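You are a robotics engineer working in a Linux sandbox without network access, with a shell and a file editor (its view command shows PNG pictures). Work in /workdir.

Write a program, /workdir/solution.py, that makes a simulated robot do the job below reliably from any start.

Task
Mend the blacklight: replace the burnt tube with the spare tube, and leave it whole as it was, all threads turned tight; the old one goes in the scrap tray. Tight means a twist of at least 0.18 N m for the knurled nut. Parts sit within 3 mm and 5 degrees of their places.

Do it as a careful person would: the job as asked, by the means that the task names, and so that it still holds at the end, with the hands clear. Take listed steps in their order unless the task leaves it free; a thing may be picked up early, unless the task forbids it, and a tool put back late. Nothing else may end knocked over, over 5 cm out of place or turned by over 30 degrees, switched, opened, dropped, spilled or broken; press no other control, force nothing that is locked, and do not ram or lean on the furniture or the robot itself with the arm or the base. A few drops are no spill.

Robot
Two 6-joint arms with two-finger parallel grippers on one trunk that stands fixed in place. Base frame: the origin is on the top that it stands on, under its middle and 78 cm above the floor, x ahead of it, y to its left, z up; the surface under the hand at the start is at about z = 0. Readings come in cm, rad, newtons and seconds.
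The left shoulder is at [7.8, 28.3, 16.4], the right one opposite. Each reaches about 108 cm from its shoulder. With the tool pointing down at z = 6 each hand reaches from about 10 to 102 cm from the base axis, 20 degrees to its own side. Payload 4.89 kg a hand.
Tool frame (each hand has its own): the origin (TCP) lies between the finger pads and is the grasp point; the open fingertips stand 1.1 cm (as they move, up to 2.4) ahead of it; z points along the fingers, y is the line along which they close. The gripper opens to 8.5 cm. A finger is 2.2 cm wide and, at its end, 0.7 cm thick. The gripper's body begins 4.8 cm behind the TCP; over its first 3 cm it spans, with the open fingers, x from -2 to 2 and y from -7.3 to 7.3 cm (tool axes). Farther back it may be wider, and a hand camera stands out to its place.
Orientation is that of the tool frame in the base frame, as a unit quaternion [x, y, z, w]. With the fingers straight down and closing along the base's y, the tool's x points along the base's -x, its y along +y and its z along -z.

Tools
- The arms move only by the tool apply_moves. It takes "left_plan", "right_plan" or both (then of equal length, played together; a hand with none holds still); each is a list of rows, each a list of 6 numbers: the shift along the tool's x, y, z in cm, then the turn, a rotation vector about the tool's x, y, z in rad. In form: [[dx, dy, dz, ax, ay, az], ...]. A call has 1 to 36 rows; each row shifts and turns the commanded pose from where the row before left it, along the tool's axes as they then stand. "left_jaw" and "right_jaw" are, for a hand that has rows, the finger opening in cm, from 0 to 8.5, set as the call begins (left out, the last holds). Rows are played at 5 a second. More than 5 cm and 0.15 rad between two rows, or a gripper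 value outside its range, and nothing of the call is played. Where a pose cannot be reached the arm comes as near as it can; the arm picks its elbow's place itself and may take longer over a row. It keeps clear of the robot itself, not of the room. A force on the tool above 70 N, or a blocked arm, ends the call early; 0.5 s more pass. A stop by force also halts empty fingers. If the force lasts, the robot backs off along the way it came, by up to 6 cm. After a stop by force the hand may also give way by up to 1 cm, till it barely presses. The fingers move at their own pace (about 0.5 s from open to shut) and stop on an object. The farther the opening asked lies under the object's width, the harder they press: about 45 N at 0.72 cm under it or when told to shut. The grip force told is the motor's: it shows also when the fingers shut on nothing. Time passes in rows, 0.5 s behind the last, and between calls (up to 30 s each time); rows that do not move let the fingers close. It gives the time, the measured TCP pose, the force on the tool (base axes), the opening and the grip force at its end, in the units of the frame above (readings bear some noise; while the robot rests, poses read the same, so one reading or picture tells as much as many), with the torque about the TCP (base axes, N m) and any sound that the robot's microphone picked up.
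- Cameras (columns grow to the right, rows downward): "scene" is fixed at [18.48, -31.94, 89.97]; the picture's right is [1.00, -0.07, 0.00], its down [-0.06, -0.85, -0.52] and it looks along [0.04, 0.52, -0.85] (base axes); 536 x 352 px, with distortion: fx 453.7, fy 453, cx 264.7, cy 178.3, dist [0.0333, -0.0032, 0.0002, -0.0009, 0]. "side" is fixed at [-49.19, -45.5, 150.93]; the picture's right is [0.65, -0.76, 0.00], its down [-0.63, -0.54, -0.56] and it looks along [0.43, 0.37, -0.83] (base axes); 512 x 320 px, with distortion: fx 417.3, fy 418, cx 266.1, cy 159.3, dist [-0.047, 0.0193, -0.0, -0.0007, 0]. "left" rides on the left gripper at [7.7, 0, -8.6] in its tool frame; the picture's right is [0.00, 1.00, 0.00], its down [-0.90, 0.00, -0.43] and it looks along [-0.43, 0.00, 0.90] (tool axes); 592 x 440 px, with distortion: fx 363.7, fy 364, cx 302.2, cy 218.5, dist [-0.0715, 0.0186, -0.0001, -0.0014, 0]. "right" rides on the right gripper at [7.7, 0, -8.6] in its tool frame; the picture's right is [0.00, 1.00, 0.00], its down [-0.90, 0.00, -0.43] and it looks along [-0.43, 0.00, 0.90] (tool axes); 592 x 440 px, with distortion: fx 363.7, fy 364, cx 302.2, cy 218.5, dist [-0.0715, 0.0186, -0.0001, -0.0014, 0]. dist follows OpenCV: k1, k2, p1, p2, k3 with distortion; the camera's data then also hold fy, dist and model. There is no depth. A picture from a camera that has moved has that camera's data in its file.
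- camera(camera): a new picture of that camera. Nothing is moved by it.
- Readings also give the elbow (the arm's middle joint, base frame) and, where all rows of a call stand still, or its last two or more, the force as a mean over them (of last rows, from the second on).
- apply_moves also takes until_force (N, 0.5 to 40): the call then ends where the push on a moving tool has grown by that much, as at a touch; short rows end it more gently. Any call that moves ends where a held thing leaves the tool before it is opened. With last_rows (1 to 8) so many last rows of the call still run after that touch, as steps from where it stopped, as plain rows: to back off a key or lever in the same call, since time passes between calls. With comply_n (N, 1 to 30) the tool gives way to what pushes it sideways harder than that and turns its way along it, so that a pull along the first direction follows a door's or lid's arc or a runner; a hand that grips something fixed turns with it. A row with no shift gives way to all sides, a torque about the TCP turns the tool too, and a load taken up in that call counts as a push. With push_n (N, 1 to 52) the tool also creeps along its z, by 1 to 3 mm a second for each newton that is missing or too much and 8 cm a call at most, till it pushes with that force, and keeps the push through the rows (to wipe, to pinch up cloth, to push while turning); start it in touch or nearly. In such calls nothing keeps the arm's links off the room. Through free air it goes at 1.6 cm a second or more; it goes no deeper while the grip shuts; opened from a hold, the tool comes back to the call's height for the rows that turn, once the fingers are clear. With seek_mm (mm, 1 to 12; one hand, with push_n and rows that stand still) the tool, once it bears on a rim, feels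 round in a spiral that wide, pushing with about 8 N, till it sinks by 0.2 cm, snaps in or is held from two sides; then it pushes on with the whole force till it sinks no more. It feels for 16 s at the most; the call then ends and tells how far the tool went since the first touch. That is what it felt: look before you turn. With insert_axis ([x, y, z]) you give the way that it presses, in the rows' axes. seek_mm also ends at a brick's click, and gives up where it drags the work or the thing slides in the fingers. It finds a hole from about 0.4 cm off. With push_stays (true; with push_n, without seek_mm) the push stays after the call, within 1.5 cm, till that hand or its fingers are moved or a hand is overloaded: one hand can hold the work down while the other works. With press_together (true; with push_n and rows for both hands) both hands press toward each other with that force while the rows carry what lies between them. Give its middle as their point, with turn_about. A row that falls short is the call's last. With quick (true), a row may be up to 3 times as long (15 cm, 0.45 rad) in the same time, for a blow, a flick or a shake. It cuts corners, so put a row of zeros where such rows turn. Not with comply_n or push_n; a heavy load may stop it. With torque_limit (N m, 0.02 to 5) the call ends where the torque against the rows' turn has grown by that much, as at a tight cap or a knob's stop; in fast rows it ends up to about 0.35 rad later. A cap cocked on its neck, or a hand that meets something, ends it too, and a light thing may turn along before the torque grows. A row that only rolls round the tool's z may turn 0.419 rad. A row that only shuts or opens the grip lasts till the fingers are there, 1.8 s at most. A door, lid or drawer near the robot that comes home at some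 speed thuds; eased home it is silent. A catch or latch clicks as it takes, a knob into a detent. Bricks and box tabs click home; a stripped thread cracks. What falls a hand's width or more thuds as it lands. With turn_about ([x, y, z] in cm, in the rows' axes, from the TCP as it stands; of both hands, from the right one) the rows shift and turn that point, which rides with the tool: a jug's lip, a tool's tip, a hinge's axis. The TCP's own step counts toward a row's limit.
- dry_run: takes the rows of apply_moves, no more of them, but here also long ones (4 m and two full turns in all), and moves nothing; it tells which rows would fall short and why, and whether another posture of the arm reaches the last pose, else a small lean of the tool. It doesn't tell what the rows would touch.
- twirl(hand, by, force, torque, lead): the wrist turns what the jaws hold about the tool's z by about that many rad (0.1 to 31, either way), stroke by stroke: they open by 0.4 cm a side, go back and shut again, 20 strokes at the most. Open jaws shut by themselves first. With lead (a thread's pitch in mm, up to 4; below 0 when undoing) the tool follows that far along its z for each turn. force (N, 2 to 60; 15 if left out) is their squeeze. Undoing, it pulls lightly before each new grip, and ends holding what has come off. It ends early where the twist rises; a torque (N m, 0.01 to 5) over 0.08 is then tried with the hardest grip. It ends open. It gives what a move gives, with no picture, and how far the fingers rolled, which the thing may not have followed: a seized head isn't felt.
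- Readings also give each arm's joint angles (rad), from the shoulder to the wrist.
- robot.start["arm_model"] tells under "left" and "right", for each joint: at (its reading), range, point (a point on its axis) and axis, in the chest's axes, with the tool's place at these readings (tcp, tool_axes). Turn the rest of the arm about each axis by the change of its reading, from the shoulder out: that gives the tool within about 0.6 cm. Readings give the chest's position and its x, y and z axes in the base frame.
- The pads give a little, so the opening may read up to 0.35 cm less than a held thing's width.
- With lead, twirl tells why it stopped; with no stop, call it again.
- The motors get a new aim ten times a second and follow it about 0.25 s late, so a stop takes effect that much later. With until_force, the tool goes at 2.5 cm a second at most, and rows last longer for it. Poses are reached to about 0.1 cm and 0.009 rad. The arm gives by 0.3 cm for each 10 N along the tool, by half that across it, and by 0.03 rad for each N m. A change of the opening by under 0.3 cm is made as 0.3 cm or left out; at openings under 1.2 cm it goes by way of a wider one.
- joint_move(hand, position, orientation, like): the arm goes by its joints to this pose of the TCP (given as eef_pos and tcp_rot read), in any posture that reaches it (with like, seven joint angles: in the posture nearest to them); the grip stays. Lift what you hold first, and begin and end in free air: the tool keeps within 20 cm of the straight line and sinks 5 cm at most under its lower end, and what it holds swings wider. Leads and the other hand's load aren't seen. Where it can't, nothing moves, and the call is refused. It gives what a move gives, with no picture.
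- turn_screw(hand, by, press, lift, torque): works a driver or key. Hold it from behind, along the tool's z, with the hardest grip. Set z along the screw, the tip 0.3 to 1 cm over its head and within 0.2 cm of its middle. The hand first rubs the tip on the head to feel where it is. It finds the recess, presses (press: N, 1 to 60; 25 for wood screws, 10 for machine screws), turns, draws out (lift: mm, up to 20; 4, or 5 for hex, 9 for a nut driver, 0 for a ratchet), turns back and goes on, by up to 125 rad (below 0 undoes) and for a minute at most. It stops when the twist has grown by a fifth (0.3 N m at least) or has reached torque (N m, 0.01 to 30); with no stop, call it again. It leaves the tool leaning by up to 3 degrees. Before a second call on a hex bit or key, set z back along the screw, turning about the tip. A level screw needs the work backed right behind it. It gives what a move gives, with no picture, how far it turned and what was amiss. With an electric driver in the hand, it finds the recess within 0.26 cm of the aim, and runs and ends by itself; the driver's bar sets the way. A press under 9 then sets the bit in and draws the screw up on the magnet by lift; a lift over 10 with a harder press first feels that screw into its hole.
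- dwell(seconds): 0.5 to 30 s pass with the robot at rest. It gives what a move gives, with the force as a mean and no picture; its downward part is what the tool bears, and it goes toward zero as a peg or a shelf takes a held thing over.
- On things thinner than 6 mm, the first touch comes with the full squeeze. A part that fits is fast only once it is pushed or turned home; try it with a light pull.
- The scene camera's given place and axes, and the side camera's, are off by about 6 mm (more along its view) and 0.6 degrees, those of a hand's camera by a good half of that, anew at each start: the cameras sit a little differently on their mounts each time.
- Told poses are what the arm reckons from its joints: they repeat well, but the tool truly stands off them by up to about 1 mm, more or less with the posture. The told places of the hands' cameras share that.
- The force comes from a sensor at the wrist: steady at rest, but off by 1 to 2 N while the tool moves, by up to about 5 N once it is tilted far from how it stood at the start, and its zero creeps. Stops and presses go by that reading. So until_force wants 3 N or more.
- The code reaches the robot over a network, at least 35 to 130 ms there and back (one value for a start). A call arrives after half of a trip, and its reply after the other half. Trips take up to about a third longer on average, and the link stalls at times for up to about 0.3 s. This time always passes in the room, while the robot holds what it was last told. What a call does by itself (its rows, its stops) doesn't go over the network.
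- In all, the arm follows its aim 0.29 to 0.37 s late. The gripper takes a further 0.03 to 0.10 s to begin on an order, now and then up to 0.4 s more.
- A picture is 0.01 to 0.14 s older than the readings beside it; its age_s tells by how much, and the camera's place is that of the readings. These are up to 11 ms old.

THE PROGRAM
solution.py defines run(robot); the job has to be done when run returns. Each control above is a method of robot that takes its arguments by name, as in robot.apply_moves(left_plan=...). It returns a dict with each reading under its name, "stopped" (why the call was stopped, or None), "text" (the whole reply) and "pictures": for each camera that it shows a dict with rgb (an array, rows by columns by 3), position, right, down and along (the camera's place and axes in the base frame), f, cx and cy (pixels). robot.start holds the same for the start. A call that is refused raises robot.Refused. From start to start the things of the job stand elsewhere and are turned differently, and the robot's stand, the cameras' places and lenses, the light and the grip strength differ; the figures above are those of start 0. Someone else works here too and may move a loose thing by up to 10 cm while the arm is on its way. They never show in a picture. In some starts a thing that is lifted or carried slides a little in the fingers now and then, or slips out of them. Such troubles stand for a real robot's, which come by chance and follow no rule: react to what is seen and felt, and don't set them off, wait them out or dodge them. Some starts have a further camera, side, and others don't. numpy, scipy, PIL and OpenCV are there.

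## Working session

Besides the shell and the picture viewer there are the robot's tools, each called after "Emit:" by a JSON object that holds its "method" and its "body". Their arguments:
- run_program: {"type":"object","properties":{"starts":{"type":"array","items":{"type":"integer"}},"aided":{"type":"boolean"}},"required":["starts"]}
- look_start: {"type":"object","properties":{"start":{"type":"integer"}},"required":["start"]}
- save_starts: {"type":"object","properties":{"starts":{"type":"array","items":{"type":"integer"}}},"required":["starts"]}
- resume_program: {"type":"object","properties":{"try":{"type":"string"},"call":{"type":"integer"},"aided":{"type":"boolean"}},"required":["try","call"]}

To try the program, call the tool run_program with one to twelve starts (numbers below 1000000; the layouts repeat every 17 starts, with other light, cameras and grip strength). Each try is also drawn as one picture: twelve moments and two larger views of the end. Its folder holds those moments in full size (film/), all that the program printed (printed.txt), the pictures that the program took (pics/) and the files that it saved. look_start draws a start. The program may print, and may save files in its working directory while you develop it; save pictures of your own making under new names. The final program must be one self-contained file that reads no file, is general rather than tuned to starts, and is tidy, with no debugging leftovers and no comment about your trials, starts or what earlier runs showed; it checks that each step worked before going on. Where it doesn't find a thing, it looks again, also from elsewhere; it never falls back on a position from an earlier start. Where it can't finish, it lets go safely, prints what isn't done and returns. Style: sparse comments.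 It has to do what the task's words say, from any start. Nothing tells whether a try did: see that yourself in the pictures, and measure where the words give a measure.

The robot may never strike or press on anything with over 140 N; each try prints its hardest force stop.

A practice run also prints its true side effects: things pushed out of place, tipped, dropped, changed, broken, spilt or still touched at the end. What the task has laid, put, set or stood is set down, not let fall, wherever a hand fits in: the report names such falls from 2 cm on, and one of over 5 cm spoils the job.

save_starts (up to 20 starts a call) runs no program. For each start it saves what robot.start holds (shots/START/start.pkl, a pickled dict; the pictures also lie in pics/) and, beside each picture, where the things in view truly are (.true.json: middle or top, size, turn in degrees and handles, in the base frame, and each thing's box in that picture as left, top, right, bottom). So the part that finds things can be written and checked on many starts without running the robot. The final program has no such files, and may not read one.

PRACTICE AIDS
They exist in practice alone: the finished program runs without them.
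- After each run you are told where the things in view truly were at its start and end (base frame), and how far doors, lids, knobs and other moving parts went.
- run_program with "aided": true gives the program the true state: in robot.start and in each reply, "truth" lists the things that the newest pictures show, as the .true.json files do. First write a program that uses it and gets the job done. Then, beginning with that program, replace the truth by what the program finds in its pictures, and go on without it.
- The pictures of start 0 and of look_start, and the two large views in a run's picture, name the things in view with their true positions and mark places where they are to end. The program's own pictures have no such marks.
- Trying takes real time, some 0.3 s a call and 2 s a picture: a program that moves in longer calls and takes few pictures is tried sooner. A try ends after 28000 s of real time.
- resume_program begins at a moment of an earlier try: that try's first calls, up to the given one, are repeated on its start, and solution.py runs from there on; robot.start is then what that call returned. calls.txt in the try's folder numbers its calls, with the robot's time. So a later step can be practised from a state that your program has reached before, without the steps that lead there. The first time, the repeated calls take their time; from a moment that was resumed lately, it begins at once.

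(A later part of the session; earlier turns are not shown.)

View /workdir/v/a.png

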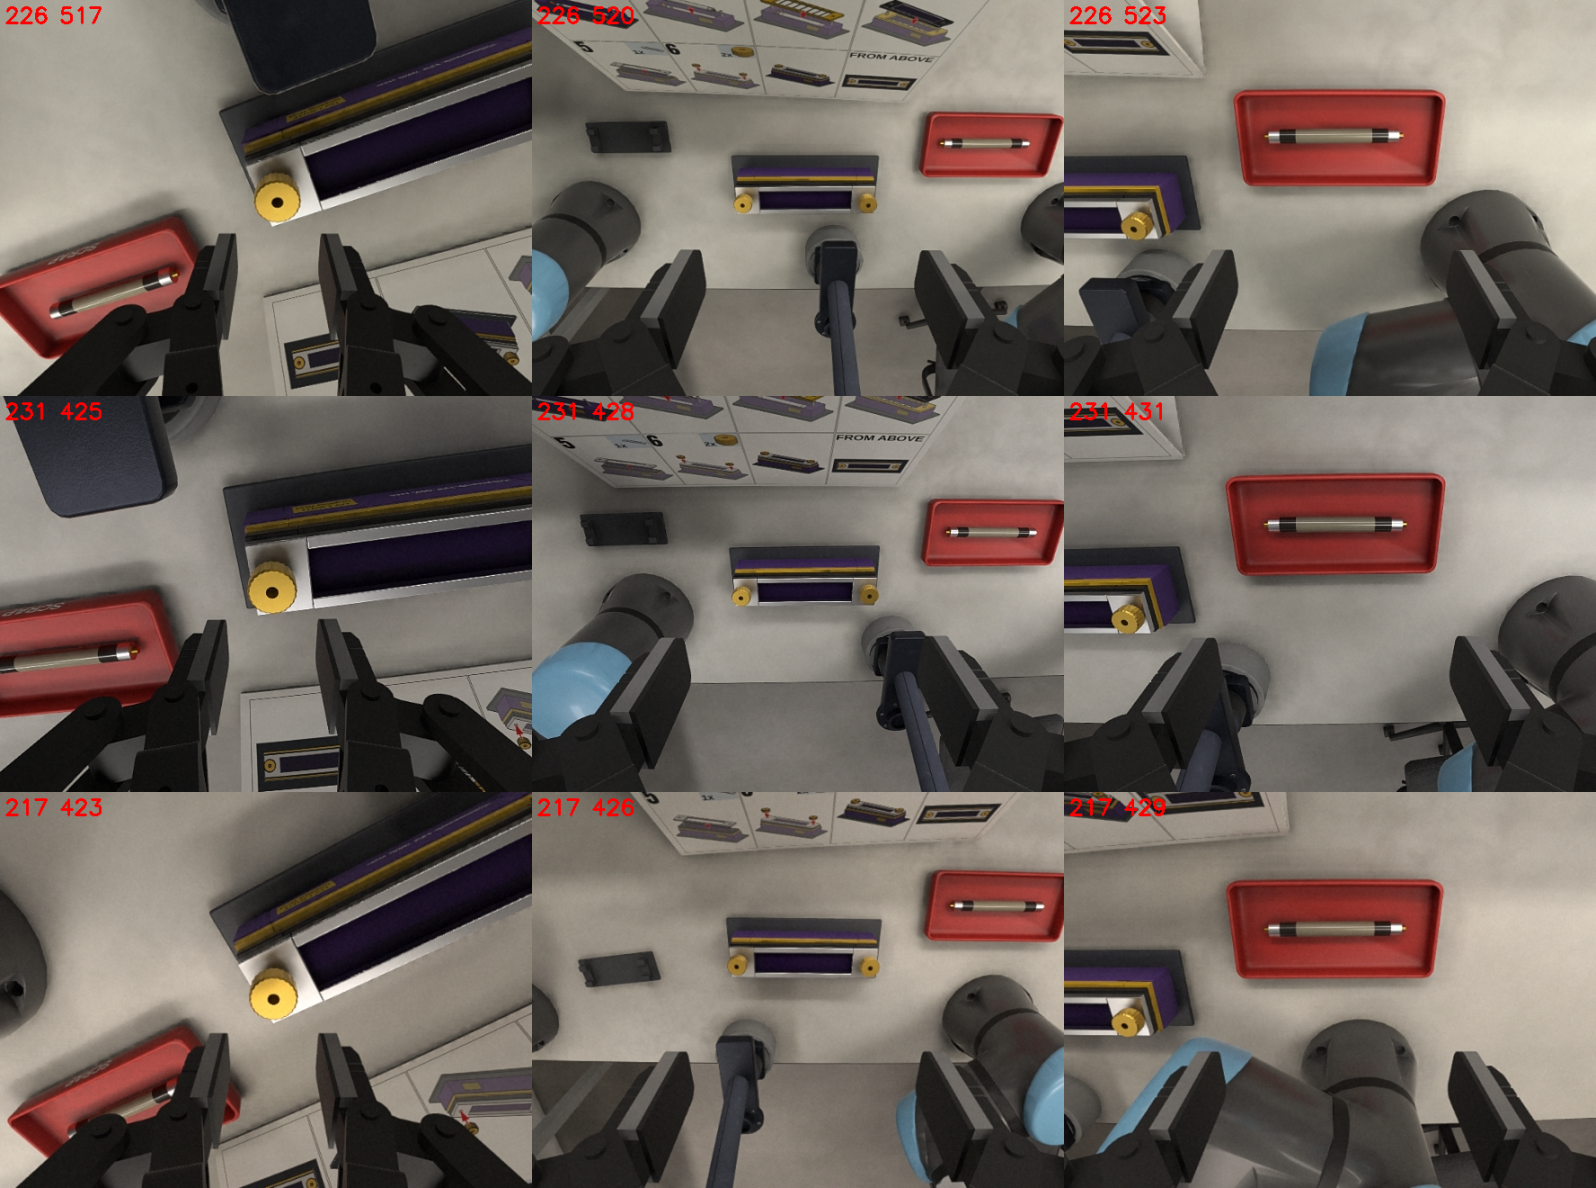

